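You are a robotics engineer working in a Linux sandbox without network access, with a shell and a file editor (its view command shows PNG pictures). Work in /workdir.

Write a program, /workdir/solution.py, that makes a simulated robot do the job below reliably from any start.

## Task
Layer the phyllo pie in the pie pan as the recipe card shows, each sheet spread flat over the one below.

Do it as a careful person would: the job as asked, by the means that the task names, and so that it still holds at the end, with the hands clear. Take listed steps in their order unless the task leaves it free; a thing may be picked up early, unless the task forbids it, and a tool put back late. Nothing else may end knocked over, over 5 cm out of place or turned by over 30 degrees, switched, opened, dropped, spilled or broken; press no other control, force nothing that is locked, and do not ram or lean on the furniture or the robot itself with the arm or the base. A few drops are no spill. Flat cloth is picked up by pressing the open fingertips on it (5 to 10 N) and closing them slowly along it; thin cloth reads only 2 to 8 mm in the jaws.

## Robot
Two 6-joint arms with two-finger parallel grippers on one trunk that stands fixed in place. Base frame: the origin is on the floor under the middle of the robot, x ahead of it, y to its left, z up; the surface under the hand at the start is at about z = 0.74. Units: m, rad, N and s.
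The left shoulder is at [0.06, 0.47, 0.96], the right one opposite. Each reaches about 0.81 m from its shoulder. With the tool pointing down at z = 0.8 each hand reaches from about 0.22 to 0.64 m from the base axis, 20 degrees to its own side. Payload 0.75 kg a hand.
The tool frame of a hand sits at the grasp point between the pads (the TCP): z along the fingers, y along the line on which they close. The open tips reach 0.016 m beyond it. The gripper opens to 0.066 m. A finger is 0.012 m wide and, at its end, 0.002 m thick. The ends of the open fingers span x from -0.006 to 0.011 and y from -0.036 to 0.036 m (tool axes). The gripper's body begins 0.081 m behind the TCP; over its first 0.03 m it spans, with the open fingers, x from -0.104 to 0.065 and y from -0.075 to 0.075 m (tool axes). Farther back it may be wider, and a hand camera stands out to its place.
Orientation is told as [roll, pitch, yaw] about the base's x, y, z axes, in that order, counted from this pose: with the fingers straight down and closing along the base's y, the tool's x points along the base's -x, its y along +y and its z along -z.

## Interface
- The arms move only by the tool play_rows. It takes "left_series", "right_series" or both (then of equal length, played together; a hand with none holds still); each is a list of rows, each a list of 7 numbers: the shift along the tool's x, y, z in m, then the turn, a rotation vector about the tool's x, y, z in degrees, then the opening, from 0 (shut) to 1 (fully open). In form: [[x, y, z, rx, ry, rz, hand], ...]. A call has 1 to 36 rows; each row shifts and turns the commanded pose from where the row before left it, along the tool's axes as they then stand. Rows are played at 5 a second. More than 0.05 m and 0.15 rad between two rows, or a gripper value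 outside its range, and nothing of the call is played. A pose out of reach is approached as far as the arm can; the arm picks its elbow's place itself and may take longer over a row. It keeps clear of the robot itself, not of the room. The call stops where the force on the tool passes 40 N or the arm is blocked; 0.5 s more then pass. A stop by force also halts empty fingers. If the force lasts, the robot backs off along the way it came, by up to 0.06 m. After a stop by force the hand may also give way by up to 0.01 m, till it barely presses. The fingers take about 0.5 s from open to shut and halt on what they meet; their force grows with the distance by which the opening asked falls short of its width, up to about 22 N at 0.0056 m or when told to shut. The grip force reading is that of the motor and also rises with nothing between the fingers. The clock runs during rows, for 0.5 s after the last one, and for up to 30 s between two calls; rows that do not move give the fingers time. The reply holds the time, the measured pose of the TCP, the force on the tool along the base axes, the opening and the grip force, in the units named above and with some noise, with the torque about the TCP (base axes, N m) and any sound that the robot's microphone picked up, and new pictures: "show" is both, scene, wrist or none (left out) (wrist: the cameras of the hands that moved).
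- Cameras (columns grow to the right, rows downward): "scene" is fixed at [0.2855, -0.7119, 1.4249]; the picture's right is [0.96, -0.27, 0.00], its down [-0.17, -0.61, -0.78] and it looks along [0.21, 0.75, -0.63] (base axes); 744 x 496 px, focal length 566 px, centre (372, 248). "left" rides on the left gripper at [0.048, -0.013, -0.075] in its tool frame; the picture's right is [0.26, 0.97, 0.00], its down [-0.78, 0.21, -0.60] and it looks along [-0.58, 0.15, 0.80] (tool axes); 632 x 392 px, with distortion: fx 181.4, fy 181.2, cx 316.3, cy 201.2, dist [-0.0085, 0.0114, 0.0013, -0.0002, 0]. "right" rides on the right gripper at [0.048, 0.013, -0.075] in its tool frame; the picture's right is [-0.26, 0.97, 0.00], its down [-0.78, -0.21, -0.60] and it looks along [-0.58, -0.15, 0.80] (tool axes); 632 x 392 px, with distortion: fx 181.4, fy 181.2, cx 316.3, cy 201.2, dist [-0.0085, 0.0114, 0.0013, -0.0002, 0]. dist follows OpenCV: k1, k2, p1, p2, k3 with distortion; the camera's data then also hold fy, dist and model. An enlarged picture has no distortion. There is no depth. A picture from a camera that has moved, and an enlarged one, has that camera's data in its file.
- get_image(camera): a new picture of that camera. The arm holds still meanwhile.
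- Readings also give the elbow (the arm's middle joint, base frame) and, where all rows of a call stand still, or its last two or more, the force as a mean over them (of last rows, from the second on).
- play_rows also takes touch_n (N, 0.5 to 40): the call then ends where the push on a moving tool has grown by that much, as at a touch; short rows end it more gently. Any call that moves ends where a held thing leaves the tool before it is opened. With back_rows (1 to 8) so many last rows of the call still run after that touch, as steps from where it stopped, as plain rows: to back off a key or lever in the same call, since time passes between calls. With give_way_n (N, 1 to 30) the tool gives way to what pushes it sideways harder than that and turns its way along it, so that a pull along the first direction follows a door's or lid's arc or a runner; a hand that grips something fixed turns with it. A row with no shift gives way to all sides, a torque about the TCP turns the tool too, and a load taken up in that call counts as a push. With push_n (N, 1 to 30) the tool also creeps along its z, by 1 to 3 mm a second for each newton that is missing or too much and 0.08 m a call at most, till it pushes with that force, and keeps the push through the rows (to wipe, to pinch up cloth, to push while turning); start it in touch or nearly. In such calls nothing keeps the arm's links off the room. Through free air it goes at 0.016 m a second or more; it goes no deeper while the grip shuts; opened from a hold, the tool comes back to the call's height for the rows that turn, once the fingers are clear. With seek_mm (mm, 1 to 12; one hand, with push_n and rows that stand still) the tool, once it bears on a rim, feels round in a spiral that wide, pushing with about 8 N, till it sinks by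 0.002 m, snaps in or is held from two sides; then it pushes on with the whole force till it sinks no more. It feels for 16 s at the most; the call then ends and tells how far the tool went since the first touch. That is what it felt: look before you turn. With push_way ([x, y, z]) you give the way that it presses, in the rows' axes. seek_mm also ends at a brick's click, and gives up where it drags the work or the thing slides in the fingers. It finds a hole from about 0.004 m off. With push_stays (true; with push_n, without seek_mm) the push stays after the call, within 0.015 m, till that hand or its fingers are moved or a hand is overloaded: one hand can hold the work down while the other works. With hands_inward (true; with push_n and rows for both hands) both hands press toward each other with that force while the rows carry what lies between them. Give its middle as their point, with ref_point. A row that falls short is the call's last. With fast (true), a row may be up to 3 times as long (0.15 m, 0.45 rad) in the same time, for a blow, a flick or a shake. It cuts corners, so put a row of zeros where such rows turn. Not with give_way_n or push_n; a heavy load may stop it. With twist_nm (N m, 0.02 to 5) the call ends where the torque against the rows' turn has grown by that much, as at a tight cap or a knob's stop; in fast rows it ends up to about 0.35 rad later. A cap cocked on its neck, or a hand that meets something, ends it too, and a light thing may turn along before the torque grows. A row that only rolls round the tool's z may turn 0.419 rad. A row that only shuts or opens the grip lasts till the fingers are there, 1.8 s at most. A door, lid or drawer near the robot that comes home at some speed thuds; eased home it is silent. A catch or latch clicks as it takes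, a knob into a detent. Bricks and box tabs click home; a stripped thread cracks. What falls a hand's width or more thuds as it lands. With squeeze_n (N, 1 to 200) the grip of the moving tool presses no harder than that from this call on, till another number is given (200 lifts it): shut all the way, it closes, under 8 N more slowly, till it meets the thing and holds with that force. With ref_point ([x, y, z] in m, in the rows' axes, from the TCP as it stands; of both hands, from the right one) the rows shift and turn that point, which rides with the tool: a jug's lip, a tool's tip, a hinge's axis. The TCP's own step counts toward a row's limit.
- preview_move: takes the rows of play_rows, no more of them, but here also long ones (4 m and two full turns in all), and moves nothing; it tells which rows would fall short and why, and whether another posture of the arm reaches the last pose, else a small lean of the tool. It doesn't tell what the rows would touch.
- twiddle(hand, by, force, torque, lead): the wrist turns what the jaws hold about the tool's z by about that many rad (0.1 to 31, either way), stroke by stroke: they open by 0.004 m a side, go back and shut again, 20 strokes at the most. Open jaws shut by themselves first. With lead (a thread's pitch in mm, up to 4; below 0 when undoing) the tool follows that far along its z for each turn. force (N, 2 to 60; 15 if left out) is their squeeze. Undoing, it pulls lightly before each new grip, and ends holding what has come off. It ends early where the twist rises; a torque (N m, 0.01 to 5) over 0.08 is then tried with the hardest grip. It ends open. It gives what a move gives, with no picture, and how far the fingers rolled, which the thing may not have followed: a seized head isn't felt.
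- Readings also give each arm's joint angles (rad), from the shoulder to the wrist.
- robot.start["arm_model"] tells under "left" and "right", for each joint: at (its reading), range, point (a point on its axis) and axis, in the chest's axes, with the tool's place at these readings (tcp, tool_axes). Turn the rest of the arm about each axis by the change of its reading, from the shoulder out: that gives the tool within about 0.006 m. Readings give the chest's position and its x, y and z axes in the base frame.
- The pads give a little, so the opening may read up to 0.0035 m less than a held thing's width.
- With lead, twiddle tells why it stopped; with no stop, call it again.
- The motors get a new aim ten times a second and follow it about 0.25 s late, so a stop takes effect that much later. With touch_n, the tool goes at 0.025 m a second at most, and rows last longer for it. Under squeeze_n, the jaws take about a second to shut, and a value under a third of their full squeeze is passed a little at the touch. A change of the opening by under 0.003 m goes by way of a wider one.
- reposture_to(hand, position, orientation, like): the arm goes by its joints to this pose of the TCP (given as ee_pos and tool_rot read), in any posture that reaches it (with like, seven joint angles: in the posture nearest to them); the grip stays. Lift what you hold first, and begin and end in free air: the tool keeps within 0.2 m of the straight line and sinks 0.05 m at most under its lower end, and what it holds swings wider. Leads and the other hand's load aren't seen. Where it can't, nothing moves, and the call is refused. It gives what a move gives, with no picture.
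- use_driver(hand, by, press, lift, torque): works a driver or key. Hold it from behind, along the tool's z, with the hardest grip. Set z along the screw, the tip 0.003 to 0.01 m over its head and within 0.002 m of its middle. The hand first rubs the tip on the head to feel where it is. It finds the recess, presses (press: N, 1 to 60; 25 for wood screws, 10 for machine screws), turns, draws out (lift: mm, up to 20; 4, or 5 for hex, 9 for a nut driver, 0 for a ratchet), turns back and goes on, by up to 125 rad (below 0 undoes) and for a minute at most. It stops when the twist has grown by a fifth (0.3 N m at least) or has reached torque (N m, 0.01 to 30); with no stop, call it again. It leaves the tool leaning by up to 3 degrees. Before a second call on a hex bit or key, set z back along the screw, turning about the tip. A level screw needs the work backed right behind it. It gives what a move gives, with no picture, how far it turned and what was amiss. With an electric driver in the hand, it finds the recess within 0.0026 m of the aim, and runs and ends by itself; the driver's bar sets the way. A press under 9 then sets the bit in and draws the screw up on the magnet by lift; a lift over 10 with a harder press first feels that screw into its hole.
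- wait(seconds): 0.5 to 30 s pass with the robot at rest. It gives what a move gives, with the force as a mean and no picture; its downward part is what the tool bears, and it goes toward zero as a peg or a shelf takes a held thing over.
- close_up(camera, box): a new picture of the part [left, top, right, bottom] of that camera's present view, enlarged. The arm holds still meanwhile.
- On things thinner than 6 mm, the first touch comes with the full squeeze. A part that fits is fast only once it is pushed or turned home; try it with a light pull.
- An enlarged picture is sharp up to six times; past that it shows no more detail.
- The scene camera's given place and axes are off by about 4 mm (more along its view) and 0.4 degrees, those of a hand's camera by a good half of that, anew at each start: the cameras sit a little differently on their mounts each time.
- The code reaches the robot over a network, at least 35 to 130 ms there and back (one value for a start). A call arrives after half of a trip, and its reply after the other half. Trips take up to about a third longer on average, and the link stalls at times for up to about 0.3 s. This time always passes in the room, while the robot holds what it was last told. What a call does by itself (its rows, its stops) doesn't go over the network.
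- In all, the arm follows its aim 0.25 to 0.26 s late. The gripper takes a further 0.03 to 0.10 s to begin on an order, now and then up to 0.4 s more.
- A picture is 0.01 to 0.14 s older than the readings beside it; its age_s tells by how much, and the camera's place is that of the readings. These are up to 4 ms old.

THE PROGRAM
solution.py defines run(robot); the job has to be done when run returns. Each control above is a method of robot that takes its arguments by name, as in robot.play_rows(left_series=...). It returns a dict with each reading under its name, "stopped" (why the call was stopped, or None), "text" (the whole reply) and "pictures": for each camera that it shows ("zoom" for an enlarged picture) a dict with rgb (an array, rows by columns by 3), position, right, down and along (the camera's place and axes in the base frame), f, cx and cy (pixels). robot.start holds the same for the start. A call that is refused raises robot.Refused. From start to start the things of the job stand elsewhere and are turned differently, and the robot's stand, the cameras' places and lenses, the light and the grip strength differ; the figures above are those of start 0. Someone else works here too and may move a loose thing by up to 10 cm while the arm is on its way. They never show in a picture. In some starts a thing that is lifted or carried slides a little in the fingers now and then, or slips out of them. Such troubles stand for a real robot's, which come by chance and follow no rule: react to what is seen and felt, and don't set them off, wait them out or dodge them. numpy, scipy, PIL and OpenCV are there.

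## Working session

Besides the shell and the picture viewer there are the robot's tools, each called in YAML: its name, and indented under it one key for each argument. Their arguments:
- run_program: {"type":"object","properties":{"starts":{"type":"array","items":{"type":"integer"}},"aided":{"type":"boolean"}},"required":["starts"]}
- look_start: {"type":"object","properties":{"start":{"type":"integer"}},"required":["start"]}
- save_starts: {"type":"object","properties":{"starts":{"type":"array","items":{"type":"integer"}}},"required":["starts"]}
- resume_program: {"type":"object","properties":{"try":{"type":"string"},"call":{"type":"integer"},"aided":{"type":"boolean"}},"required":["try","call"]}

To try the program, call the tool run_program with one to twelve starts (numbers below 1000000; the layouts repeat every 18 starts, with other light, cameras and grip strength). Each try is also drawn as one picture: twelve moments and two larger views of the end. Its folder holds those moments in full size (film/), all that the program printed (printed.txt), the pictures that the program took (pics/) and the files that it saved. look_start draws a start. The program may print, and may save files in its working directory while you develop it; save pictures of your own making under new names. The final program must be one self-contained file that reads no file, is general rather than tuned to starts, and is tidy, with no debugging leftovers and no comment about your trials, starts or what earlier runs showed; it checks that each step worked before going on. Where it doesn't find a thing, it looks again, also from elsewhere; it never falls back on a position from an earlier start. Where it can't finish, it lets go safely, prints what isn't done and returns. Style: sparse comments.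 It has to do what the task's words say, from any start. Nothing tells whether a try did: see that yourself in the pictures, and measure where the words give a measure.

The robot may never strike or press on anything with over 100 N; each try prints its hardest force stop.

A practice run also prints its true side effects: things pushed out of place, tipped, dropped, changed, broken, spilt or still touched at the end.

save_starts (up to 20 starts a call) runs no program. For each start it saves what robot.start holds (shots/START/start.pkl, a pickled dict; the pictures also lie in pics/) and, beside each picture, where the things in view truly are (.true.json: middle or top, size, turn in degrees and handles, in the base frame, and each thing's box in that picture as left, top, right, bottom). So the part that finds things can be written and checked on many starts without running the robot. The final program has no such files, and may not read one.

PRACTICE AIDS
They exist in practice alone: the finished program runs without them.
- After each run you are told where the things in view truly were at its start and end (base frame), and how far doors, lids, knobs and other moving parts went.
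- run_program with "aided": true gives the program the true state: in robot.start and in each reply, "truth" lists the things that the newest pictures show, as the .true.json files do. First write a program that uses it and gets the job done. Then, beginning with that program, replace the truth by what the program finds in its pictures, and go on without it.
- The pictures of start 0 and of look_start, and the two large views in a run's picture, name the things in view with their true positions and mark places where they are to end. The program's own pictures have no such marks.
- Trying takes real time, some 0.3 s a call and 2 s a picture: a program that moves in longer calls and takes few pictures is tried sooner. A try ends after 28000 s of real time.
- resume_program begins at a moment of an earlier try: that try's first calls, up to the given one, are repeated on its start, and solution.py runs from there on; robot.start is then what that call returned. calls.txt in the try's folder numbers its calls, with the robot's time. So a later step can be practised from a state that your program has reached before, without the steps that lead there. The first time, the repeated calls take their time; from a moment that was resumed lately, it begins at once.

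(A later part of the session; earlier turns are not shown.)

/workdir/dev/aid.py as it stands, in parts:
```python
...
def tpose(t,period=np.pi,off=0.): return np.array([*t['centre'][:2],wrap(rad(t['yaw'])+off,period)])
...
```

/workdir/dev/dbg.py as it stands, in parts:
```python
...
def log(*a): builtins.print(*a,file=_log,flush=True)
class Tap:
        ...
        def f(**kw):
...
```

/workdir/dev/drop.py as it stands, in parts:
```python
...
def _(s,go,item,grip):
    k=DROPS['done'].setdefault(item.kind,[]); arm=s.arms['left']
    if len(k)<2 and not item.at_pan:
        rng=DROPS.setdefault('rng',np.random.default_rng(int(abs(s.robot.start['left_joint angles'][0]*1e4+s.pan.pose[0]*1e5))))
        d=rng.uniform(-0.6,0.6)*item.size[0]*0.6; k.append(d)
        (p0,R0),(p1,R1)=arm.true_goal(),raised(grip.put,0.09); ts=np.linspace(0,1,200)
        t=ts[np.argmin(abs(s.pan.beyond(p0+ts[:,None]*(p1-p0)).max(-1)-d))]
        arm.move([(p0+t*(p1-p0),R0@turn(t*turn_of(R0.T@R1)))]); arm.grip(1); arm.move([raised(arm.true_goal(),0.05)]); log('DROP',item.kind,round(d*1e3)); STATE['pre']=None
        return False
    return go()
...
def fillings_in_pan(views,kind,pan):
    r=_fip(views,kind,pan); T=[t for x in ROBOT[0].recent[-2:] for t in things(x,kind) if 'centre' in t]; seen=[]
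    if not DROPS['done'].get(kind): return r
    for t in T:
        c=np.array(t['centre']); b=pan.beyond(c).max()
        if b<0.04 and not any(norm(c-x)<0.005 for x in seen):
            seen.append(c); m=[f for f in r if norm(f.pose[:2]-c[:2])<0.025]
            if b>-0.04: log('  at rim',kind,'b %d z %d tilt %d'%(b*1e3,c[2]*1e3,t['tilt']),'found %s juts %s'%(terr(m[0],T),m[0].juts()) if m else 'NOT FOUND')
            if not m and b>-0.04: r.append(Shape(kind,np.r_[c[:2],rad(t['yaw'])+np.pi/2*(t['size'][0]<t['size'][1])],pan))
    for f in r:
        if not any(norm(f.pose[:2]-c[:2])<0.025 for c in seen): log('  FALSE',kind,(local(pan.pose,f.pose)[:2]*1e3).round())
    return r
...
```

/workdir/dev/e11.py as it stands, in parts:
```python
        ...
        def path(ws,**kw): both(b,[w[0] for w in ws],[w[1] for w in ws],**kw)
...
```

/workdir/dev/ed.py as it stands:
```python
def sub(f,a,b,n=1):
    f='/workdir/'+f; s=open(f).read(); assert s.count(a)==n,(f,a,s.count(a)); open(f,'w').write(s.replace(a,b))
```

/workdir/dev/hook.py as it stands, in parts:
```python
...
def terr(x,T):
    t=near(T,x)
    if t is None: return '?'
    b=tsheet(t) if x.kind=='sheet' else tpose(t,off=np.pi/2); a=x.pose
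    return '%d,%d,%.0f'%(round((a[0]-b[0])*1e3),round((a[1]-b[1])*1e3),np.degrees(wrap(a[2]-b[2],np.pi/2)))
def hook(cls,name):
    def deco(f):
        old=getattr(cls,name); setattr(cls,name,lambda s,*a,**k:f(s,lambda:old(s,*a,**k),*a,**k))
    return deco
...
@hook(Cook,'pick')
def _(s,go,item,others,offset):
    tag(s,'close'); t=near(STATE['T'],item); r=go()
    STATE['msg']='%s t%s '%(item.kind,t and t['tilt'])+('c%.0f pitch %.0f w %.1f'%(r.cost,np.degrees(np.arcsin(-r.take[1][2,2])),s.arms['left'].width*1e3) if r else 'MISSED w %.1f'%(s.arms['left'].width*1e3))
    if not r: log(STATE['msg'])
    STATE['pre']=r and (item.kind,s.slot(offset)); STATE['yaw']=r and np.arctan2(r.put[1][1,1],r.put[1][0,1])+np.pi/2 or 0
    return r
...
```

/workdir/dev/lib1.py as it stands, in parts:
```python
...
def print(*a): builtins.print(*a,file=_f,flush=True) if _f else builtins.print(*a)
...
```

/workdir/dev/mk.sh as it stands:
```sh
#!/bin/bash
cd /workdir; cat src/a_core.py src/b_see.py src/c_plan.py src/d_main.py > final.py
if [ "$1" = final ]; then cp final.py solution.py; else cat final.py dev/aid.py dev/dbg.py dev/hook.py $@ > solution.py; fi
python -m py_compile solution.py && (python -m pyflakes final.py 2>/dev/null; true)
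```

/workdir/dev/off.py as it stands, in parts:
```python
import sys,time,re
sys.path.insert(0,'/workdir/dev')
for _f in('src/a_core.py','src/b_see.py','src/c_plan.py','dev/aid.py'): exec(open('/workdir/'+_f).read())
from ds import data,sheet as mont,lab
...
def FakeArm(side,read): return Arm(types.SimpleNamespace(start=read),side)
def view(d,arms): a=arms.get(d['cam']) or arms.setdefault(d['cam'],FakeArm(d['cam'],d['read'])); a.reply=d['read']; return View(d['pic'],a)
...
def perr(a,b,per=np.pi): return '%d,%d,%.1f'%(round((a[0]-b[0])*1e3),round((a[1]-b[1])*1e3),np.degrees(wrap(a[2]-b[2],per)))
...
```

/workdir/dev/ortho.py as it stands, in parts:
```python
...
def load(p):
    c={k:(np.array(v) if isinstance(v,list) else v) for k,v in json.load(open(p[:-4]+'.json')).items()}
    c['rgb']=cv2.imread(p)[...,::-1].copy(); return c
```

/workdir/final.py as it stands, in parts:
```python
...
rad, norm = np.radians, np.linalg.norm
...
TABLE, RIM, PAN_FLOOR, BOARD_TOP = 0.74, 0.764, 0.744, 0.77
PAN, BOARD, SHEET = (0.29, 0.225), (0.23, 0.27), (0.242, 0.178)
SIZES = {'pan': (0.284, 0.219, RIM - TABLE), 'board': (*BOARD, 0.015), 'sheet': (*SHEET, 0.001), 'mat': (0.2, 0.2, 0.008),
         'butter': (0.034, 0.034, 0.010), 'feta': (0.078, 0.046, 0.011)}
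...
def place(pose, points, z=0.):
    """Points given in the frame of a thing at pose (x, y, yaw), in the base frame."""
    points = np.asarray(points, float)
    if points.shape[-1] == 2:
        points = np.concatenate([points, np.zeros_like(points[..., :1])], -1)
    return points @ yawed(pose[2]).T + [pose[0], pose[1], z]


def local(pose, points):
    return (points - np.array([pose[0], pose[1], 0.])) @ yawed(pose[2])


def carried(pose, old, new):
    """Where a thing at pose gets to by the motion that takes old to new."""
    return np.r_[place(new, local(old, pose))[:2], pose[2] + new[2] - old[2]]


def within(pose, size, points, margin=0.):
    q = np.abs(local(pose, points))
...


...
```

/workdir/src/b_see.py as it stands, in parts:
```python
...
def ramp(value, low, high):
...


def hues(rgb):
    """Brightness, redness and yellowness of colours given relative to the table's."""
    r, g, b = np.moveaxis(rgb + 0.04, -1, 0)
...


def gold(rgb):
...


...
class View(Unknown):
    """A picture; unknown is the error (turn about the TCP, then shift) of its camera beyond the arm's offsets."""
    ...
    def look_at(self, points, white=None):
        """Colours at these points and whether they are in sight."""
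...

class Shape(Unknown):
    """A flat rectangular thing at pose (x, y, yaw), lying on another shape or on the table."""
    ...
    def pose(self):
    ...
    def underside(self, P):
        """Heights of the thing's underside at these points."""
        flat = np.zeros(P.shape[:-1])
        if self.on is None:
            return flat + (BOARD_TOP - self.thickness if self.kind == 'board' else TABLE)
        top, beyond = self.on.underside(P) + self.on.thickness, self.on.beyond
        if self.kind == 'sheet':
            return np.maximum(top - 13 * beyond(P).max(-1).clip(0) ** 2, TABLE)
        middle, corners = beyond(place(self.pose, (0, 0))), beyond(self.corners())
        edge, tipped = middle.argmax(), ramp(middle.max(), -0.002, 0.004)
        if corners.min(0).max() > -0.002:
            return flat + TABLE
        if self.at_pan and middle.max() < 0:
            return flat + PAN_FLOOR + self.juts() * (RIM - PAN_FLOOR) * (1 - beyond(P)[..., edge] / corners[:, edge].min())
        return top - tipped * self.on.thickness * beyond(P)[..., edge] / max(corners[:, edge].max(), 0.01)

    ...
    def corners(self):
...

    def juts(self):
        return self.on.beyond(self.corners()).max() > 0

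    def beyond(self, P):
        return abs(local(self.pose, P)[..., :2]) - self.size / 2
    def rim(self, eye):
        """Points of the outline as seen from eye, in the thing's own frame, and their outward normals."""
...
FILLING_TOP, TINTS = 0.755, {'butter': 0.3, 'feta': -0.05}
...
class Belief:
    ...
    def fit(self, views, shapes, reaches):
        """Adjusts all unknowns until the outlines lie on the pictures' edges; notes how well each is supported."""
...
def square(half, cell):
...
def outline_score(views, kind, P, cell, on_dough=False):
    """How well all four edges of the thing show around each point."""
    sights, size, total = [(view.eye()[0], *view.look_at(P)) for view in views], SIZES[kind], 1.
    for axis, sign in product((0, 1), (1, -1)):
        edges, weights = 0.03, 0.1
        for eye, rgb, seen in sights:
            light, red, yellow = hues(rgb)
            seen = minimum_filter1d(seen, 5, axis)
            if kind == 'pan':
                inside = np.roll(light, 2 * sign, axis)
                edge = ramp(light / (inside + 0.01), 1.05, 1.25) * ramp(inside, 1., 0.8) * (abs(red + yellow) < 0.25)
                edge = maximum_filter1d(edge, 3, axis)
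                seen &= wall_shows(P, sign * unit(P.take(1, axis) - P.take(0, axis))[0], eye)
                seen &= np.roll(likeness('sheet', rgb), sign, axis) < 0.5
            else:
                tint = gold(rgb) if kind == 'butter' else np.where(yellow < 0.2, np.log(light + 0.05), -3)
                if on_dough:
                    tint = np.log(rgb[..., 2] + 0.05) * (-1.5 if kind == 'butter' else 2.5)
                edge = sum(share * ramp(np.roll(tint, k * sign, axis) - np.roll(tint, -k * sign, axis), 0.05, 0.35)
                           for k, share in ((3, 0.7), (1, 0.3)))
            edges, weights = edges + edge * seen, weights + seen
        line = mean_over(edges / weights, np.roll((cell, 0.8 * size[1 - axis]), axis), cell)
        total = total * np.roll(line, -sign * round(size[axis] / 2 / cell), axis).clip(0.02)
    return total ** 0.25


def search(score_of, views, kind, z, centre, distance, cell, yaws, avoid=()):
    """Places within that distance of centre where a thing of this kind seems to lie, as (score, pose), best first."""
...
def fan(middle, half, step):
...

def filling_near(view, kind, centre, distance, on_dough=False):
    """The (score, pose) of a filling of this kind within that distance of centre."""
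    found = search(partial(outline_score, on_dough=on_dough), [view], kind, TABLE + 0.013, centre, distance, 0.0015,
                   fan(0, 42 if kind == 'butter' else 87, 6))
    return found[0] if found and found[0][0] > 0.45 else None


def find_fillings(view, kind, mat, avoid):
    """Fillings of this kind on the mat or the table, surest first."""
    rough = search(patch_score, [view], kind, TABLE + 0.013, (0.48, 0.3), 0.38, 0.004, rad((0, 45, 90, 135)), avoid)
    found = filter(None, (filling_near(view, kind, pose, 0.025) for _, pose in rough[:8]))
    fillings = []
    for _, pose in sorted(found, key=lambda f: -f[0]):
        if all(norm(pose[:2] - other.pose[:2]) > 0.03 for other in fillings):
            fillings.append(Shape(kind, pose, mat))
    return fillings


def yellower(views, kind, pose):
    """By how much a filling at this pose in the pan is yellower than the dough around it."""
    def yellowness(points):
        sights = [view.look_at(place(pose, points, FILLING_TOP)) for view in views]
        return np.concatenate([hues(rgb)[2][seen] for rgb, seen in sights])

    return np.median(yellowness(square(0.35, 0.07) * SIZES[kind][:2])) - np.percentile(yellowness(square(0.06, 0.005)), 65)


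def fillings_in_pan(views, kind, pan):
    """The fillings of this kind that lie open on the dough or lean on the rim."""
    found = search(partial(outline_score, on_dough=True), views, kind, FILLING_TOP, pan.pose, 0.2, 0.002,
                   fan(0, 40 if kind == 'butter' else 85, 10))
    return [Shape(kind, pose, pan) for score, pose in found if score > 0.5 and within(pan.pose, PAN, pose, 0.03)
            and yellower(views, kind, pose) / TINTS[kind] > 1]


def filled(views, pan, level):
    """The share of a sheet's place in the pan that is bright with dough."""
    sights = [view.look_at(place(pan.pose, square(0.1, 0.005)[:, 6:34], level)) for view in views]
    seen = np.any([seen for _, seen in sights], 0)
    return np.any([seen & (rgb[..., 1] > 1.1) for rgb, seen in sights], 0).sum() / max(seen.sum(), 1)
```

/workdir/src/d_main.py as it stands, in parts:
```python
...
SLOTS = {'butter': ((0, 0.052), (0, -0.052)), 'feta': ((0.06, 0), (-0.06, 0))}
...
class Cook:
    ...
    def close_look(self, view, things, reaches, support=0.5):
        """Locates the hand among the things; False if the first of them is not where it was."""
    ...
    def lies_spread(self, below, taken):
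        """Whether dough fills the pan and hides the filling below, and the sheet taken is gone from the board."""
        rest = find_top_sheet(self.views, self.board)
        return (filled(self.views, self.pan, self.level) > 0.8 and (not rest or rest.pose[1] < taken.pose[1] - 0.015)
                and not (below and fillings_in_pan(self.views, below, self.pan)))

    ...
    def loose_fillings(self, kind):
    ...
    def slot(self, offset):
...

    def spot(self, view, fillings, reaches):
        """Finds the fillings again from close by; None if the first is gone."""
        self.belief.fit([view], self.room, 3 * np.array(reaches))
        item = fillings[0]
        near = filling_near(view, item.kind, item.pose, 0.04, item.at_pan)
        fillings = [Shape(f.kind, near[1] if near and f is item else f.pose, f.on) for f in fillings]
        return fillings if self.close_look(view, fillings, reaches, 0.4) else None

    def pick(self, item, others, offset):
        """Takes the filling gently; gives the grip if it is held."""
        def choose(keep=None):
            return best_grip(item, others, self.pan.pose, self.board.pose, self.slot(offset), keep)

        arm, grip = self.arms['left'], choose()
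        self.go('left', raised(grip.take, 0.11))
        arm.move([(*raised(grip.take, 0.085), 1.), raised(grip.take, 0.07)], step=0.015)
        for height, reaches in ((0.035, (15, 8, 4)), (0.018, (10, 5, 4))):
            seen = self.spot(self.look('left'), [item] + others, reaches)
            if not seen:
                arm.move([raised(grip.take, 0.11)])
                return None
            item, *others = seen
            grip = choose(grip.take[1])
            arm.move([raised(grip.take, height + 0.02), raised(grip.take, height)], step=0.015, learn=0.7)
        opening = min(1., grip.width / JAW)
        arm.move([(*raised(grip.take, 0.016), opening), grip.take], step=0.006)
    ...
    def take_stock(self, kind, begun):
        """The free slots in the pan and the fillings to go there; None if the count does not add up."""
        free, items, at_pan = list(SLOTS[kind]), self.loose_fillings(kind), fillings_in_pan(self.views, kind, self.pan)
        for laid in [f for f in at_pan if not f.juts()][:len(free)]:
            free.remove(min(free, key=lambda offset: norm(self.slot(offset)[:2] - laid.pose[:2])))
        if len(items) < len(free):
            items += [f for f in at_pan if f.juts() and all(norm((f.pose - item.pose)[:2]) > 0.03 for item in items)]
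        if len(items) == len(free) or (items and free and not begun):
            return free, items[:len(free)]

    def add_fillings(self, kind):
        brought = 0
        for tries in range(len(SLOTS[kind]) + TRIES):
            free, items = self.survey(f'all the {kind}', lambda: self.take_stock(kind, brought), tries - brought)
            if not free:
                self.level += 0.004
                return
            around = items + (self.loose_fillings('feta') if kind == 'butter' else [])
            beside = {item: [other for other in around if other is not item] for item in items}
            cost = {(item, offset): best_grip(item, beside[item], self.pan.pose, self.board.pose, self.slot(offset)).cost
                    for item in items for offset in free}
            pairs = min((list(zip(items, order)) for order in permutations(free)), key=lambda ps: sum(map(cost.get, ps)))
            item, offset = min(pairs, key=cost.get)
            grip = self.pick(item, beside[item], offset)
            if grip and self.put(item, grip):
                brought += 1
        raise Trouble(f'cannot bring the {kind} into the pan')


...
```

```bash
cd /workdir; export OMP_NUM_THREADS=1 OPENBLAS_NUM_THREADS=1; cat > /tmp/e.py <<'E'
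import sys; sys.path.insert(0,'/workdir/dev')
from ed import sub
sub('src/b_see.py',"""                tint = gold(rgb) if kind == 'butter' else np.where(yellow < 0.2, np.log(light + 0.05), -3)
                if on_dough:
                    tint = np.log(rgb[..., 2] + 0.05) * (-1.5 if kind == 'butter' else 2.5)
""","""                tint = gold(rgb) if kind == 'butter' else np.where(yellow < 0.2, np.log(light + 0.05), -3)
                if on_dough:
                    tint = 1.5 * yellow if kind == 'butter' else 2.5 * np.log(rgb[..., 2] + 0.05)
""")
sub('src/b_see.py','''def yellower(views, kind, pose):
    """By how much a filling at this pose in the pan is yellower than the dough around it."""
    def yellowness(points):
        sights = [view.look_at(place(pose, points, FILLING_TOP)) for view in views]
        return np.concatenate([hues(rgb)[2][seen] for rgb, seen in sights])

    return np.median(yellowness(square(0.35, 0.07) * SIZES[kind][:2])) - np.percentile(yellowness(square(0.06, 0.005)), 65)
''','''def yellower(views, kind, pose, pan):
    """By how much a filling at this pose is yellower than the nearest dough in the pan."""
    def yellowness(centre, points):
        sights = [view.look_at(place(centre, points, FILLING_TOP)) for view in views]
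        return np.concatenate([hues(rgb)[2][seen] for rgb, seen in sights])

    dough = yellowness(pan.pose, local(pan.pose, pose)[:2].clip((-0.06, -0.03), (0.06, 0.03)) + square(0.06, 0.005))
    return np.median(yellowness(pose, square(0.35, 0.07) * SIZES[kind][:2])) - np.percentile(dough, 65)
''')
sub('src/b_see.py',"yellower(views, kind, pose) /","yellower(views, kind, pose, pan) /")
E
python /tmp/e.py; cat > dev/g4.py <<'E'
exec(open('/workdir/dev/off.py').read())
import pickle
def cases(r):
    for c in pickle.load(open('/tmp/sv_%s.pkl'%r,'rb')):
        V=[]
        for d,(val,off,white) in zip(c['D'],c['cal']):
            d['pic']['rgb']=cv2.imdecode(d['pic']['rgb'],1); a=FakeArm(d['cam'],d['read']); a.white=white; a.offsets.value=off; v=View(d['pic'],a); v.value=val; V.append(v)
        yield c,V,Shape('pan',c['room'][2])
if __name__=='__main__':
  for r in sys.argv[1:]:
    good={'butter':[],'feta':[]}; bad={'butter':[],'feta':[]}; t0=time.time(); k=0
    for c,V,pan in cases(r):
        for kind in [['butter'],['butter','feta'],['feta']][min(c['sheets'],3)-1]:
            found=search(partial(outline_score,on_dough=True),V,kind,FILLING_TOP,pan.pose,0.2,0.002,fan(0,40 if kind=='butter' else 85,10)); k+=1
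            found=[(s,p,yellower(V,kind,p,pan)/TINTS[kind]) for s,p in found[:6] if within(pan.pose,PAN,p,0.035)]
            T=[(carried(tpose(t,off=np.pi/2),c['tp'],pan.pose),t) for t in c['F'] if kind in t['name']]
            for p,t in T:
                m=[f for f in found if norm(f[1][:2]-p[:2])<0.022]; b=pan.beyond(p).max()
                if b<-0.042 and m and m[0][0]>0.55 and m[0][2]>1.1: good[kind].append((m[0][0],m[0][2]))
                elif b<0.03: print(c['run'],c['tag'],c['sheets'],kind,'b%d t%d'%(b*1e3,t['tilt']),'s%.2f y%.1f %s'%(m[0][0],m[0][2],perr(m[0][1],p,np.pi/2)) if m else 'NONE')
            for s,p,y in found:
                if not any(norm(p[:2]-q[:2])<0.022 for q,_ in T) and s>0.33 and y>0.5: print('   false',c['run'],c['tag'],c['sheets'],kind,(local(pan.pose,p)[:2]*1e3).round(),'s%.2f y%.1f'%(s,y))
    print({k:(len(v),np.round(np.min(v,0),2).tolist()) for k,v in good.items() if v},(time.time()-t0)/k)
E
(timeout 570 python dev/g4.py 043 > /tmp/o1.txt & timeout 570 python dev/g4.py 042 > /tmp/o2.txt; wait); cut -c4- /tmp/o1.txt | sed 's/_start//;s/survey//' | awk '{k=$1" "$3" "$4" "$5" "$6; if(c[k]++<2) print}' ; cat /tmp/o2.txt
```

```text
108 15 1 butter b1 t180 s0.66 y1.8 8,-2,-16.9
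108 18 1 butter b1 t180 s0.69 y1.9 6,-2,-16.8
109 29 2 butter b-59 t180 NONE
109 29 2 butter b-48 t180 NONE
false 043109 29 2 feta [  -3. -142.] s0.49 y1.5
false 043109 29 2 feta [ -47. -144.] s0.41 y1.2
false 043109 29 2 feta [-176.    4.] s0.39 y1.6
109 34 2 butter b-59 t180 NONE
109 34 2 butter b-48 t180 NONE
109 34 2 feta b-27 t20 s0.77 y1.8 5,5,-4.2
false 043109 34 2 feta [  38. -145.] s0.49 y1.6
false 043109 34 2 feta [ -16. -145.] s0.47 y1.5
false 043109 34 2 feta [-108.   66.] s0.44 y0.7
109 38 2 feta b-30 t1 s0.71 y1.6 4,15,7.9
109 38 2 feta b-11 t9 s0.71 y1.6 6,-4,3.9
false 043109 38 2 feta [  -2. -144.] s0.52 y1.5
false 043109 38 2 feta [-120.   59.] s0.46 y1.1
false 043109 38 2 feta [ -50. -141.] s0.45 y1.2
false 043109 38 2 feta [179.  49.] s0.38 y1.5
109 38 2 feta b-30 t1 s0.72 y1.6 2,15,7.7
109 38 2 feta b-11 t9 s0.72 y1.6 5,-4,3.7
false 043109 38 2 feta [-119.   59.] s0.43 y1.3
false 043109 38 2 feta [-167.  -14.] s0.40 y1.8
false 043109 38 2 feta [-119.   60.] s0.42 y1.2
false 043109 38 2 feta [-178.    5.] s0.39 y1.6
false 043109 38 2 feta [-120.   58.] s0.46 y1.1
110 11 1 butter b-38 t180 s0.84 y1.9 -4,-2,3.2
110 15 1 butter b-38 t180 s0.83 y1.9 -4,-2,3.1
110 21 2 butter b-36 t180 NONE
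110 21 2 butter b-50 t180 NONE
false 043110 21 2 feta [-111.  108.] s0.43 y1.6
110 21 2 butter b-36 t180 NONE
110 21 2 butter b-50 t180 NONE
false 043110 21 2 feta [-111.  108.] s0.42 y1.4
false 043110 21 2 feta [  40. -147.] s0.48 y1.7
false 043110 21 2 feta [-92. 105.] s0.42 y1.0
112 11 1 butter b-20 t0 s0.75 y1.8 -2,4,12.7
112 14 1 butter b-20 t0 s0.75 y2.0 -3,-3,42.9
112 28 2 butter b-59 t180 NONE
112 28 2 butter b-20 t0 s0.66 y1.3 0,13,-26.9
false 043112 28 2 feta [  13. -143.] s0.46 y1.6
false 043112 28 2 feta [ -40. -147.] s0.45 y1.5
112 28 2 butter b-59 t180 NONE
112 28 2 butter b-20 t0 s0.61 y1.1 0,13,-26.9
116 11 1 butter b-38 t179 NONE
false 043116 11 1 butter [-82.  75.] s0.83 y1.9
116 15 1 butter b-40 t180 NONE
116 15 1 butter b-30 t96 s0.72 y1.9 1,-7,39.7
false 043116 15 1 butter [152.  20.] s0.35 y0.6
116 15 1 butter b-40 t180 NONE
116 15 1 butter b-30 t96 s0.75 y1.9 0,-8,-40.2
false 043116 15 1 butter [-106.   94.] s0.45 y1.2
false 043116 16 1 butter [-105.   91.] s0.49 y1.2
116 21 2 butter b-39 t179 NONE
116 21 2 butter b-31 t179 NONE
false 043116 21 2 butter [-141.   72.] s0.83 y1.8
false 043116 21 2 feta [-178.  -89.] s0.42 y1.7
false 043116 21 2 feta [124. -71.] s0.40 y1.1
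116 21 2 butter b-39 t179 NONE
116 21 2 butter b-31 t179 NONE
false 043116 21 2 butter [-141.   78.] s0.80 y1.7
false 043116 21 2 feta [170. -74.] s0.41 y1.3
false 043116 21 2 feta [122. -70.] s0.39 y0.9
false 043116 21 2 feta [158. -72.] s0.59 y1.0
false 043116 21 2 butter [-139.   77.] s0.80 y1.7
false 043116 21 2 feta [123. -70.] s0.40 y0.8
false 043116 21 2 feta [ 63. -99.] s0.39 y1.2
117 11 1 butter b-37 t180 s0.85 y1.8 -4,-5,-1.7
117 15 1 butter b16 t90 s0.53 y1.0 1,-2,2.5
117 15 1 butter b-37 t180 s0.83 y1.8 -5,-5,8.5
117 18 1 butter b16 t90 s0.55 y0.9 3,-4,2.8
118 19 1 butter b20 t0 s0.77 y1.2 -4,3,-10.4
118 29 2 butter b-52 t180 NONE
118 29 2 butter b-56 t0 NONE
false 043118 29 2 feta [143.  63.] s0.42 y1.8
false 043118 29 2 feta [143. -63.] s0.35 y1.8
118 34 2 butter b-52 t180 NONE
118 34 2 butter b-56 t0 NONE
118 34 2 feta b20 t36 s0.75 y1.8 4,0,1.5
false 043118 34 2 feta [142.  59.] s0.38 y1.7
118 38 2 butter b-58 t180 NONE
118 38 2 butter b-55 t0 NONE
118 38 2 feta b-14 t30 s0.58 y1.7 10,0,-2.5
118 38 2 feta b25 t0 s0.87 y1.9 -1,2,-0.5
false 043118 38 2 feta [146.  61.] s0.51 y1.9
118 42 2 butter b-58 t180 NONE
118 42 2 butter b-55 t0 NONE
118 42 2 feta b-14 t30 s0.63 y1.8 8,0,-2.5
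118 42 2 feta b25 t0 s0.89 y2.0 1,1,-0.5
false 043118 42 2 feta [146.  61.] s0.47 y2.2
false 043118 46 2 feta [143.  63.] s0.42 y1.8
false 043118 50 2 feta [144.  61.] s0.40 y1.7
false 043118 54 2 feta [144.  61.] s0.52 y2.0
125 11 1 butter b-21 t1 s0.82 y1.9 -3,3,-3.5
125 15 1 butter b-21 t1 s0.80 y1.9 -2,-5,-3.7
125 33 2 butter b-57 t180 NONE
125 33 2 butter b-21 t1 s0.90 y1.8 -1,7,-4.2
false 043125 33 2 feta [  29. -143.] s0.47 y1.9
false 043125 33 2 feta [ -21. -143.] s0.43 y1.9
false 043125 33 2 feta [-85. 104.] s0.41 y1.8
125 33 2 butter b-57 t180 NONE
125 33 2 butter b-21 t1 s0.88 y1.8 -1,7,-4.2
false 043125 33 2 feta [-108.   84.] s0.34 y1.6
false 043125 33 2 feta [-174.   40.] s0.45 y1.6
false 043125 33 2 feta [-169.  -21.] s0.42 y1.4
false 043125 33 2 feta [-159.   81.] s0.41 y1.8
false 043125 33 2 feta [-81. 105.] s0.41 y1.7
utter': (17, [0.83, 1.82])} 0.2799225655885843
042_start57 21survey 2 butter b-59 t0 NONE
042_start57 21survey 2 butter b-58 t0 NONE
   false 042_start57 21survey 2 feta [  31. -143.] s0.40 y1.8
042_start57 26survey 2 butter b-59 t0 NONE
042_start57 26survey 2 butter b-58 t0 NONE
   false 042_start57 26survey 2 feta [ -30. -146.] s0.46 y1.6
   false 042_start57 26survey 2 feta [  19. -143.] s0.41 y1.8
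042_start57 30survey 2 butter b-59 t0 NONE
042_start57 30survey 2 butter b-58 t0 NONE
   false 042_start57 30survey 2 feta [ -34. -146.] s0.45 y1.6
042_start57 36survey 3 feta b-85 t0 NONE
042_start57 36survey 3 feta b-78 t1 NONE
   false 042_start57 36survey 3 feta [   3. -143.] s0.46 y2.0
042_start60 21survey 2 butter b-55 t0 NONE
042_start60 21survey 2 butter b-58 t0 NONE
   false 042_start60 21survey 2 feta [-179.   77.] s0.37 y2.1
042_start60 26survey 2 butter b-55 t0 NONE
042_start60 26survey 2 butter b-58 t0 NONE
042_start60 30survey 2 butter b-54 t0 NONE
042_start60 30survey 2 butter b-57 t0 NONE
042_start60 36survey 3 feta b-82 t3 NONE
042_start60 36survey 3 feta b-82 t1 NONE
   false 042_start60 36survey 3 feta [-179.   79.] s0.36 y2.2
042_start61 21survey 2 butter b-55 t0 NONE
042_start61 21survey 2 butter b-57 t0 NONE
   false 042_start61 21survey 2 feta [-179.   -1.] s0.36 y1.7
042_start61 26survey 2 butter b-55 t0 NONE
042_start61 26survey 2 butter b-57 t0 NONE
042_start61 30survey 2 butter b-55 t0 NONE
042_start61 30survey 2 butter b-57 t0 NONE
042_start61 34survey 2 butter b-55 t0 NONE
042_start61 34survey 2 butter b-57 t0 NONE
042_start61 35survey 2 butter b-55 t0 NONE
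042_start61 35survey 2 butter b-57 t0 NONE
042_start61 40survey 3 feta b-81 t0 NONE
042_start61 40survey 3 feta b-81 t0 NONE
   false 042_start61 40survey 3 feta [102. -93.] s0.39 y2.0
   false 042_start61 40survey 3 feta [101.  83.] s0.39 y0.6
   false 042_start61 40survey 3 feta [-98. -91.] s0.39 y0.9
042_start65 25survey 2 butter b-62 t0 NONE
042_start65 25survey 2 butter b-56 t0 NONE
   false 042_start65 25survey 2 feta [-179.   33.] s0.50 y1.7
   false 042_start65 25survey 2 feta [-180.  -86.] s0.45 y1.3
   false 042_start65 25survey 2 feta [-169.   77.] s0.43 y1.7
042_start65 30survey 2 butter b-62 t0 NONE
042_start65 30survey 2 butter b-56 t0 NONE
   false 042_start65 30survey 2 feta [-179.   43.] s0.54 y1.7
   false 042_start65 30survey 2 feta [-179.  -11.] s0.52 y1.4
042_start65 34survey 2 butter b-62 t0 NONE
042_start65 34survey 2 butter b-56 t0 NONE
   false 042_start65 34survey 2 feta [-180.   31.] s0.53 y1.6
042_start65 40survey 3 feta b-75 t0 NONE
042_start65 40survey 3 feta b-85 t0 NONE
   false 042_start65 40survey 3 feta [-180.   31.] s0.53 y1.7
   false 042_start65 40survey 3 feta [100. -88.] s0.43 y1.4
042_start66 21survey 2 butter b-58 t0 NONE
042_start66 21survey 2 butter b-56 t0 NONE
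   false 042_start66 21survey 2 feta [  68. -142.] s0.45 y1.8
   false 042_start66 21survey 2 feta [  11. -133.] s0.41 y1.8
042_start66 26survey 2 butter b-58 t0 NONE
042_start66 26survey 2 butter b-56 t0 NONE
   false 042_start66 26survey 2 feta [  68. -142.] s0.47 y1.7
042_start66 30survey 2 butter b-58 t0 NONE
042_start66 30survey 2 butter b-56 t0 NONE
   false 042_start66 30survey 2 feta [  70. -141.] s0.49 y1.6
042_start66 36survey 3 feta b-81 t1 NONE
042_start66 36survey 3 feta b-81 t2 NONE
   false 042_start66 36survey 3 feta [  38. -138.] s0.42 y1.9
   false 042_start66 36survey 3 feta [143.  57.] s0.36 y2.3
042_start67 21survey 2 butter b-56 t0 NONE
042_start67 21survey 2 butter b-59 t0 NONE
   false 042_start67 21survey 2 feta [   7. -145.] s0.50 y1.6
   false 042_start67 21survey 2 feta [  50. -142.] s0.45 y1.6
   false 042_start67 21survey 2 feta [ 103. -117.] s0.36 y1.5
   false 042_start67 21survey 2 feta [-162.  112.] s0.33 y1.6
042_start67 26survey 2 butter b-56 t0 NONE
042_start67 26survey 2 butter b-59 t0 NONE
   false 042_start67 26survey 2 feta [  10. -145.] s0.49 y1.6
   false 042_start67 26survey 2 feta [  51. -143.] s0.44 y1.5
   false 042_start67 26survey 2 feta [-115.   63.] s0.41 y0.5
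042_start67 30survey 2 butter b-55 t0 NONE
042_start67 30survey 2 butter b-58 t0 NONE
   false 042_start67 30survey 2 feta [   7. -145.] s0.48 y1.4
   false 042_start67 30survey 2 feta [  54. -142.] s0.43 y1.5
042_start67 36survey 3 feta b-77 t1 NONE
042_start67 36survey 3 feta b-84 t1 NONE
   false 042_start67 36survey 3 feta [  41. -145.] s0.48 y1.9
   false 042_start67 36survey 3 feta [  88. -146.] s0.38 y1.6
   false 042_start67 36survey 3 feta [-110.  110.] s0.35 y1.6
042_start68 21survey 2 butter b-57 t0 NONE
042_start68 21survey 2 butter b-59 t0 NONE
   false 042_start68 21survey 2 feta [  -5. -145.] s0.49 y1.6
   false 042_start68 21survey 2 feta [  54. -147.] s0.47 y1.6
   false 042_start68 21survey 2 feta [ -57. -146.] s0.46 y1.5
   false 042_start68 21survey 2 feta [143.  59.] s0.43 y1.8
042_start68 26survey 2 butter b-57 t0 NONE
042_start68 26survey 2 butter b-58 t0 NONE
   false 042_start68 26survey 2 feta [  -4. -147.] s0.48 y1.6
   false 042_start68 26survey 2 feta [  79. -146.] s0.47 y1.5
   false 042_start68 26survey 2 feta [ -57. -146.] s0.46 y1.5
042_start68 30survey 2 butter b-57 t1 NONE
042_start68 30survey 2 butter b-57 t0 NONE
   false 042_start68 30survey 2 feta [  -5. -146.] s0.50 y1.5
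042_start68 36survey 3 feta b-84 t2 NONE
042_start68 36survey 3 feta b-82 t0 NONE
   false 042_start68 36survey 3 feta [   0. -146.] s0.49 y1.8
   false 042_start68 36survey 3 feta [ -57. -146.] s0.47 y1.5
   false 042_start68 36survey 3 feta [100. -91.] s0.47 y0.7
   false 042_start68 36survey 3 feta [  81. -146.] s0.46 y1.8
   false 042_start68 36survey 3 feta [143.  62.] s0.44 y2.1
042_start69 21survey 2 butter b-59 t0 NONE
042_start69 21survey 2 butter b-56 t0 NONE
   false 042_start69 21survey 2 feta [99. 78.] s0.35 y0.5
   false 042_start69 21survey 2 feta [-10. 143.] s0.34 y1.7
042_start69 26survey 2 butter b-60 t0 NONE
042_start69 26survey 2 butter b-56 t0 NONE
042_start69 30survey 2 butter b-60 t0 NONE
042_start69 30survey 2 butter b-55 t0 NONE
042_start69 36survey 3 feta b-76 t0 NONE
042_start69 36survey 3 feta b-82 t1 NONE
   false 042_start69 36survey 3 feta [ 95. -79.] s0.38 y1.6
042_start70 25survey 2 butter b-59 t0 NONE
042_start70 25survey 2 butter b-63 t0 NONE
   false 042_start70 25survey 2 feta [178.  -7.] s0.50 y2.3
   false 042_start70 25survey 2 feta [149.  62.] s0.43 y1.8
   false 042_start70 25survey 2 feta [-101.  146.] s0.39 y1.7
042_start70 30survey 2 butter b-59 t0 NONE
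042_start70 30survey 2 butter b-63 t0 NONE
042_start70 34survey 2 butter b-58 t0 NONE
042_start70 34survey 2 butter b-63 t0 NONE
042_start70 40survey 3 feta b-82 t0 NONE
042_start70 40survey 3 feta b-80 t2 NONE
042_start78 21survey 2 butter b-59 t0 NONE
042_start78 21survey 2 butter b-57 t0 NONE
   false 042_start78 21survey 2 feta [  58. -147.] s0.46 y1.6
   false 042_start78 21survey 2 feta [-175.   53.] s0.38 y2.0
   false 042_start78 21survey 2 feta [-178.  -60.] s0.36 y1.9
042_start78 26survey 2 butter b-57 t0 NONE
042_start78 26survey 2 butter b-57 t0 NONE
042_start78 30survey 2 butter b-57 t0 NONE
042_start78 30survey 2 butter b-56 t0 s0.29 y0.2 3,11,39.5
   false 042_start78 30survey 2 feta [  58. -147.] s0.48 y1.5
042_start78 36survey 3 feta b-81 t2 NONE
042_start78 36survey 3 feta b-82 t1 NONE
   false 042_start78 36survey 3 feta [  58. -147.] s0.47 y1.9
   false 042_start78 36survey 3 feta [-178.   53.] s0.38 y1.9
   false 042_start78 36survey 3 feta [106.  77.] s0.37 y1.0
   false 042_start78 36survey 3 feta [-179.  -69.] s0.36 y1.9
   false 042_start78 36survey 3 feta [-176.   94.] s0.33 y2.1
042_start87 21survey 2 butter b-59 t0 NONE
042_start87 21survey 2 butter b-52 t0 NONE
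   false 042_start87 21survey 2 feta [ -6. 143.] s0.35 y1.7
042_start87 26survey 2 butter b-59 t0 NONE
042_start87 26survey 2 butter b-51 t0 NONE
   false 042_start87 26survey 2 feta [112.  69.] s0.38 y0.9
042_start87 30survey 2 butter b-56 t0 NONE
042_start87 30survey 2 butter b-51 t0 NONE
042_start87 36survey 3 feta b-76 t1 NONE
042_start87 36survey 3 feta b-81 t0 NONE
   false 042_start87 36survey 3 feta [143.  56.] s0.37 y2.2
042_start95 11survey 1 butter b-51 t0 NONE
   false 042_start95 11survey 1 butter [ 5. 87.] s0.86 y1.9
042_start95 15survey 1 butter b-51 t0 NONE
   false 042_start95 15survey 1 butter [ 7. 91.] s0.86 y1.9
042_start95 19survey 1 butter b-59 t0 NONE
042_start95 19survey 1 butter b-50 t0 NONE
   false 042_start95 19survey 1 butter [ 4. 93.] s0.85 y1.9
   false 042_start95 19survey 1 butter [-10. -16.] s0.84 y1.9
042_start95 20survey 1 butter b-59 t0 NONE
042_start95 20survey 1 butter b-50 t0 NONE
   false 042_start95 20survey 1 butter [ 5. 88.] s0.86 y1.9
   false 042_start95 20survey 1 butter [ -7. -20.] s0.85 y2.0
042_start95 25survey 2 butter b-59 t0 NONE
042_start95 25survey 2 butter b-50 t0 NONE
   false 042_start95 25survey 2 feta [-118.  -73.] s0.37 y1.8
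   false 042_start95 25survey 2 feta [-178.  -69.] s0.34 y1.7
042_start95 30survey 2 butter b-59 t0 NONE
042_start95 30survey 2 butter b-50 t0 NONE
042_start95 30survey 2 feta b-79 t1 NONE
   false 042_start95 30survey 2 feta [-63.  34.] s0.90 y1.7
   false 042_start95 30survey 2 feta [-115.  -74.] s0.37 y1.7
042_start95 34survey 2 butter b-58 t0 NONE
042_start95 34survey 2 butter b-50 t0 NONE
042_start95 34survey 2 feta b-80 t1 NONE
042_start95 34survey 2 feta b-87 t2 NONE
   false 042_start95 34survey 2 feta [-63.  34.] s0.89 y1.7
   false 042_start95 34survey 2 feta [56. 35.] s0.83 y1.7
042_start95 40survey 3 feta b-79 t1 NONE
042_start95 40survey 3 feta b-87 t2 NONE
   false 042_start95 40survey 3 feta [-121.  -69.] s0.42 y1.5
   false 042_start95 40survey 3 feta [118.  80.] s0.38 y0.8
   false 042_start95 40survey 3 feta [-97. 141.] s0.35 y1.7
   false 042_start95 40survey 3 feta [-177.  -72.] s0.34 y1.7
{'butter': (38, [0.83, 1.74]), 'feta': (35, [0.76, 1.56])} 0.2651013576067411
numpy/_core/fromnumeric.py:3860: RuntimeWarning: Mean of empty slice.
  return _methods._mean(a, axis=axis, dtype=dtype,
numpy/_core/_methods.py:144: RuntimeWarning: invalid value encountered in divide
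  ret = ret.dtype.type(ret / rcount)
numpy/_core/fromnumeric.py:3860: RuntimeWarning: Mean of empty slice.
  return _methods._mean(a, axis=axis, dtype=dtype,
numpy/_core/_methods.py:144: RuntimeWarning: invalid value encountered in divide
  ret = ret.dtype.type(ret / rcount)
```

```bash
cd /workdir; export OMP_NUM_THREADS=1 OPENBLAS_NUM_THREADS=1; cat > /tmp/e.py <<'E'
import sys,re; sys.path.insert(0,'/workdir/dev')
from ed import sub
s=open('/workdir/src/b_see.py').read(); a=s.index('def yellower'); b=s.index('def filled')
s=s[:a]+'''def stands_out(views, kind, pose, pan):
    """Whether what lies at this pose is bright and has the filling's tint, as against the nearest dough in the pan."""
    def seen_hues(centre, points):
        sights = [view.look_at(place(centre, points, FILLING_TOP)) for view in views]
        return hues(np.concatenate([rgb[seen] for rgb, seen in sights]))

    dough = seen_hues(pan.pose, local(pan.pose, pose)[:2].clip((-0.06, -0.03), (0.06, 0.03)) + square(0.06, 0.005))[2]
    light, _, yellow = np.median(seen_hues(pose, square(0.35, 0.07) * SIZES[kind][:2]), 1)
    return light > 1.05 and (yellow - np.percentile(dough, 65)) / TINTS[kind] > 1


def fillings_at_pan(views, kind, pan):
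    """The fillings of this kind that lie open on the dough, or at the rim."""
    found = search(partial(outline_score, on_dough=True), views, kind, FILLING_TOP, pan.pose, 0.2, 0.002,
                   fan(0, 40 if kind == 'butter' else 85, 10))
    return [Shape(kind, pose, pan) for score, pose in found
            if score > 0.55 and within(pan.pose, PAN, pose, 0.03) and stands_out(views, kind, pose, pan)]


'''+s[b:]
open('/workdir/src/b_see.py','w').write(s)
sub('src/b_see.py',"""        if self.at_pan and middle.max() < 0:
            return flat + PAN_FLOOR + self.juts() * (RIM - PAN_FLOOR) * (1 - beyond(P)[..., edge] / corners[:, edge].min())
""","""        if self.at_pan and middle.max() < -0.004:
            leans = ramp(corners.max(), -0.004, 0.002)
            return PAN_FLOOR + leans * (RIM - PAN_FLOOR) * (1 - beyond(P)[..., edge] / corners[:, edge].min())
""")
sub('src/b_see.py',"""    def juts(self):
        return self.on.beyond(self.corners()).max() > 0

""","")
sub('src/b_see.py','''def filling_near(view, kind, centre, distance, on_dough=False):
    """The (score, pose) of a filling of this kind within that distance of centre."""
    found = search(partial(outline_score, on_dough=on_dough), [view], kind, TABLE + 0.013, centre, distance, 0.0015,
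                   fan(0, 42 if kind == 'butter' else 87, 6))
''','''def filling_near(view, item, distance):
    """The (score, pose) of a filling like this one within that distance of it."""
    z = item.underside(item.corners()).mean() + item.thickness if item.at_pan else TABLE + 0.013
    found = search(partial(outline_score, on_dough=item.at_pan), [view], item.kind, z, item.pose, distance, 0.0015,
                   fan(0, 42 if item.kind == 'butter' else 87, 6))
''')
sub('src/b_see.py',"(filling_near(view, kind, pose, 0.025) for _, pose in rough[:8])","(filling_near(view, Shape(kind, pose, mat), 0.025) for _, pose in rough[:8])")
sub('src/d_main.py','''    def spot(self, view, fillings, reaches):
        """Finds the fillings again from close by; None if the first is gone."""
        self.belief.fit([view], self.room, 3 * np.array(reaches))
        item = fillings[0]
        near = filling_near(view, item.kind, item.pose, 0.04, item.at_pan)
        fillings = [Shape(f.kind, near[1] if near and f is item else f.pose, f.on) for f in fillings]
        return fillings if self.close_look(view, fillings, reaches, 0.4) else None

    def pick(self, item, others, offset):
''','''    def spot(self, view, fillings, reaches, support):
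        """Finds the fillings again from close by; None if the first is gone."""
        self.belief.fit([view], self.room, 3 * np.array(reaches))
        near = filling_near(view, fillings[0], 0.04)
        fillings = [Shape(f.kind, near[1] if near and f is fillings[0] else f.pose, f.on) for f in fillings]
        return fillings if self.close_look(view, fillings, reaches, support) else None

    def pick(self, item, others, offset, support):
''')
sub('src/d_main.py',"[item] + others, reaches)","[item] + others, reaches, support)")
sub('src/d_main.py',"""            grip = self.pick(item, beside[item], offset)
""","""            # A piece that has fallen may lie tilted, and then its outline never fits well.
            grip = self.pick(item, beside[item], offset, 0.4 if tries - brought < 2 else 0.1)
""")
sub('src/d_main.py',"""        free, items, at_pan = list(SLOTS[kind]), self.loose_fillings(kind), fillings_in_pan(self.views, kind, self.pan)
        for laid in [f for f in at_pan if not f.juts()][:len(free)]:
            free.remove(min(free, key=lambda offset: norm(self.slot(offset)[:2] - laid.pose[:2])))
        if len(items) < len(free):
            items += [f for f in at_pan if f.juts() and all(norm((f.pose - item.pose)[:2]) > 0.03 for item in items)]
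""","""        free, items, strays = list(SLOTS[kind]), self.loose_fillings(kind), []
        for filling in fillings_at_pan(self.views, kind, self.pan):
            if free and within(self.pan.pose, SHEET, filling.corners(), -0.002).all():
                free.remove(min(free, key=lambda offset: norm(self.slot(offset)[:2] - filling.pose[:2])))
            elif all(norm((filling.pose - item.pose)[:2]) > 0.03 for item in items):
                strays.append(filling)
        items += strays[:max(len(free) - len(items), 0)]
""")
sub('src/d_main.py',"fillings_in_pan(self.views, below, self.pan)","fillings_at_pan(self.views, below, self.pan)")
sub('dev/hook.py',"def _(s,go,item,others,offset):","def _(s,go,item,others,offset,*a):")
s=open('/workdir/dev/drop.py').read().replace('fillings_in_pan','fillings_at_pan').replace("len(k)<2","len(k)<1").replace(" juts %s'%(terr(m[0],T),m[0].juts())","'%terr(m[0],T)").replace("rng.uniform(-0.6,0.6)*item.size[0]*0.6","rng.uniform(-0.04,0.02)")
s=s.replace("            if not m and b>-0.04: r.append(Shape(kind,np.r_[c[:2],rad(t['yaw'])+np.pi/2*(t['size'][0]<t['size'][1])],pan))\n","")
open('/workdir/dev/drop.py','w').write(s)
E
python /tmp/e.py; dev/mk.sh dev/drop.py; cat > dev/g5.py <<'E'
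exec(open('/workdir/dev/g4.py').read().split("if __name__")[0])
for r in sys.argv[1:]:
    n=m=0; L=[]
    for c,V,pan in cases(r):
        if norm(pan.pose[:2]-c['tp'][:2])>0.02 or c['run'][-3:] in('t95','116'): continue
        for kind in [['butter'],['butter','feta'],['feta']][min(c['sheets'],3)-1]:
            F=fillings_at_pan(V,kind,pan); T=[(carried(tpose(t,off=np.pi/2),c['tp'],pan.pose),t) for t in c['F'] if kind in t['name']]
            for p,t in T:
                f=[f for f in F if norm(f.pose[:2]-p[:2])<0.022]; hidden=c['sheets']>(1 if kind=='butter' else 2); n+=1
                if hidden==bool(f) and pan.beyond(p).max()<0.02: print(c['run'],c['tag'],kind,'hidden but found' if f else 'not found','b%d'%(pan.beyond(p).max()*1e3))
                if f and r!='043': L.append((abs(local(pan.pose,f[0].corners()))[:,:2]-np.array(SHEET)/2).max())
            for f in F:
                if not any(norm(f.pose[:2]-q[:2])<0.022 for q,_ in T): print('   false',c['run'],c['tag'],c['sheets'],kind,(local(pan.pose,f.pose)[:2]*1e3).round())
    print(r,n,np.sort(L)[-5:]*1e3)
E
(timeout 570 python dev/g5.py 043 038 > /tmp/o1.txt & timeout 570 python dev/g5.py 042 039 > /tmp/o2.txt; wait); cat /tmp/o1.txt /tmp/o2.txt | head -50
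```

```text
043_start112 28survey butter hidden but found b-20
043_start112 28survey butter hidden but found b-20
043_start112 28survey butter hidden but found b-20
043_start112 28survey butter hidden but found b-20
043_start117 15survey butter not found b16
043_start117 18survey butter not found b16
043_start117 21survey butter not found b16
043_start117 24survey butter not found b16
043_start117 27survey butter not found b16
043_start125 33survey butter hidden but found b-21
043_start125 33survey butter hidden but found b-21
043_start125 33survey butter hidden but found b-21
043_start125 33survey butter hidden but found b-21
043 120 []
038 166 [-14.5 -13.1 -12.5 -12.3 -12.1]
042 165 [-16.1 -16.1 -16.  -15.8 -15.5]
039 162 [-14.8 -14.5 -14.1 -14.  -12.9]
```

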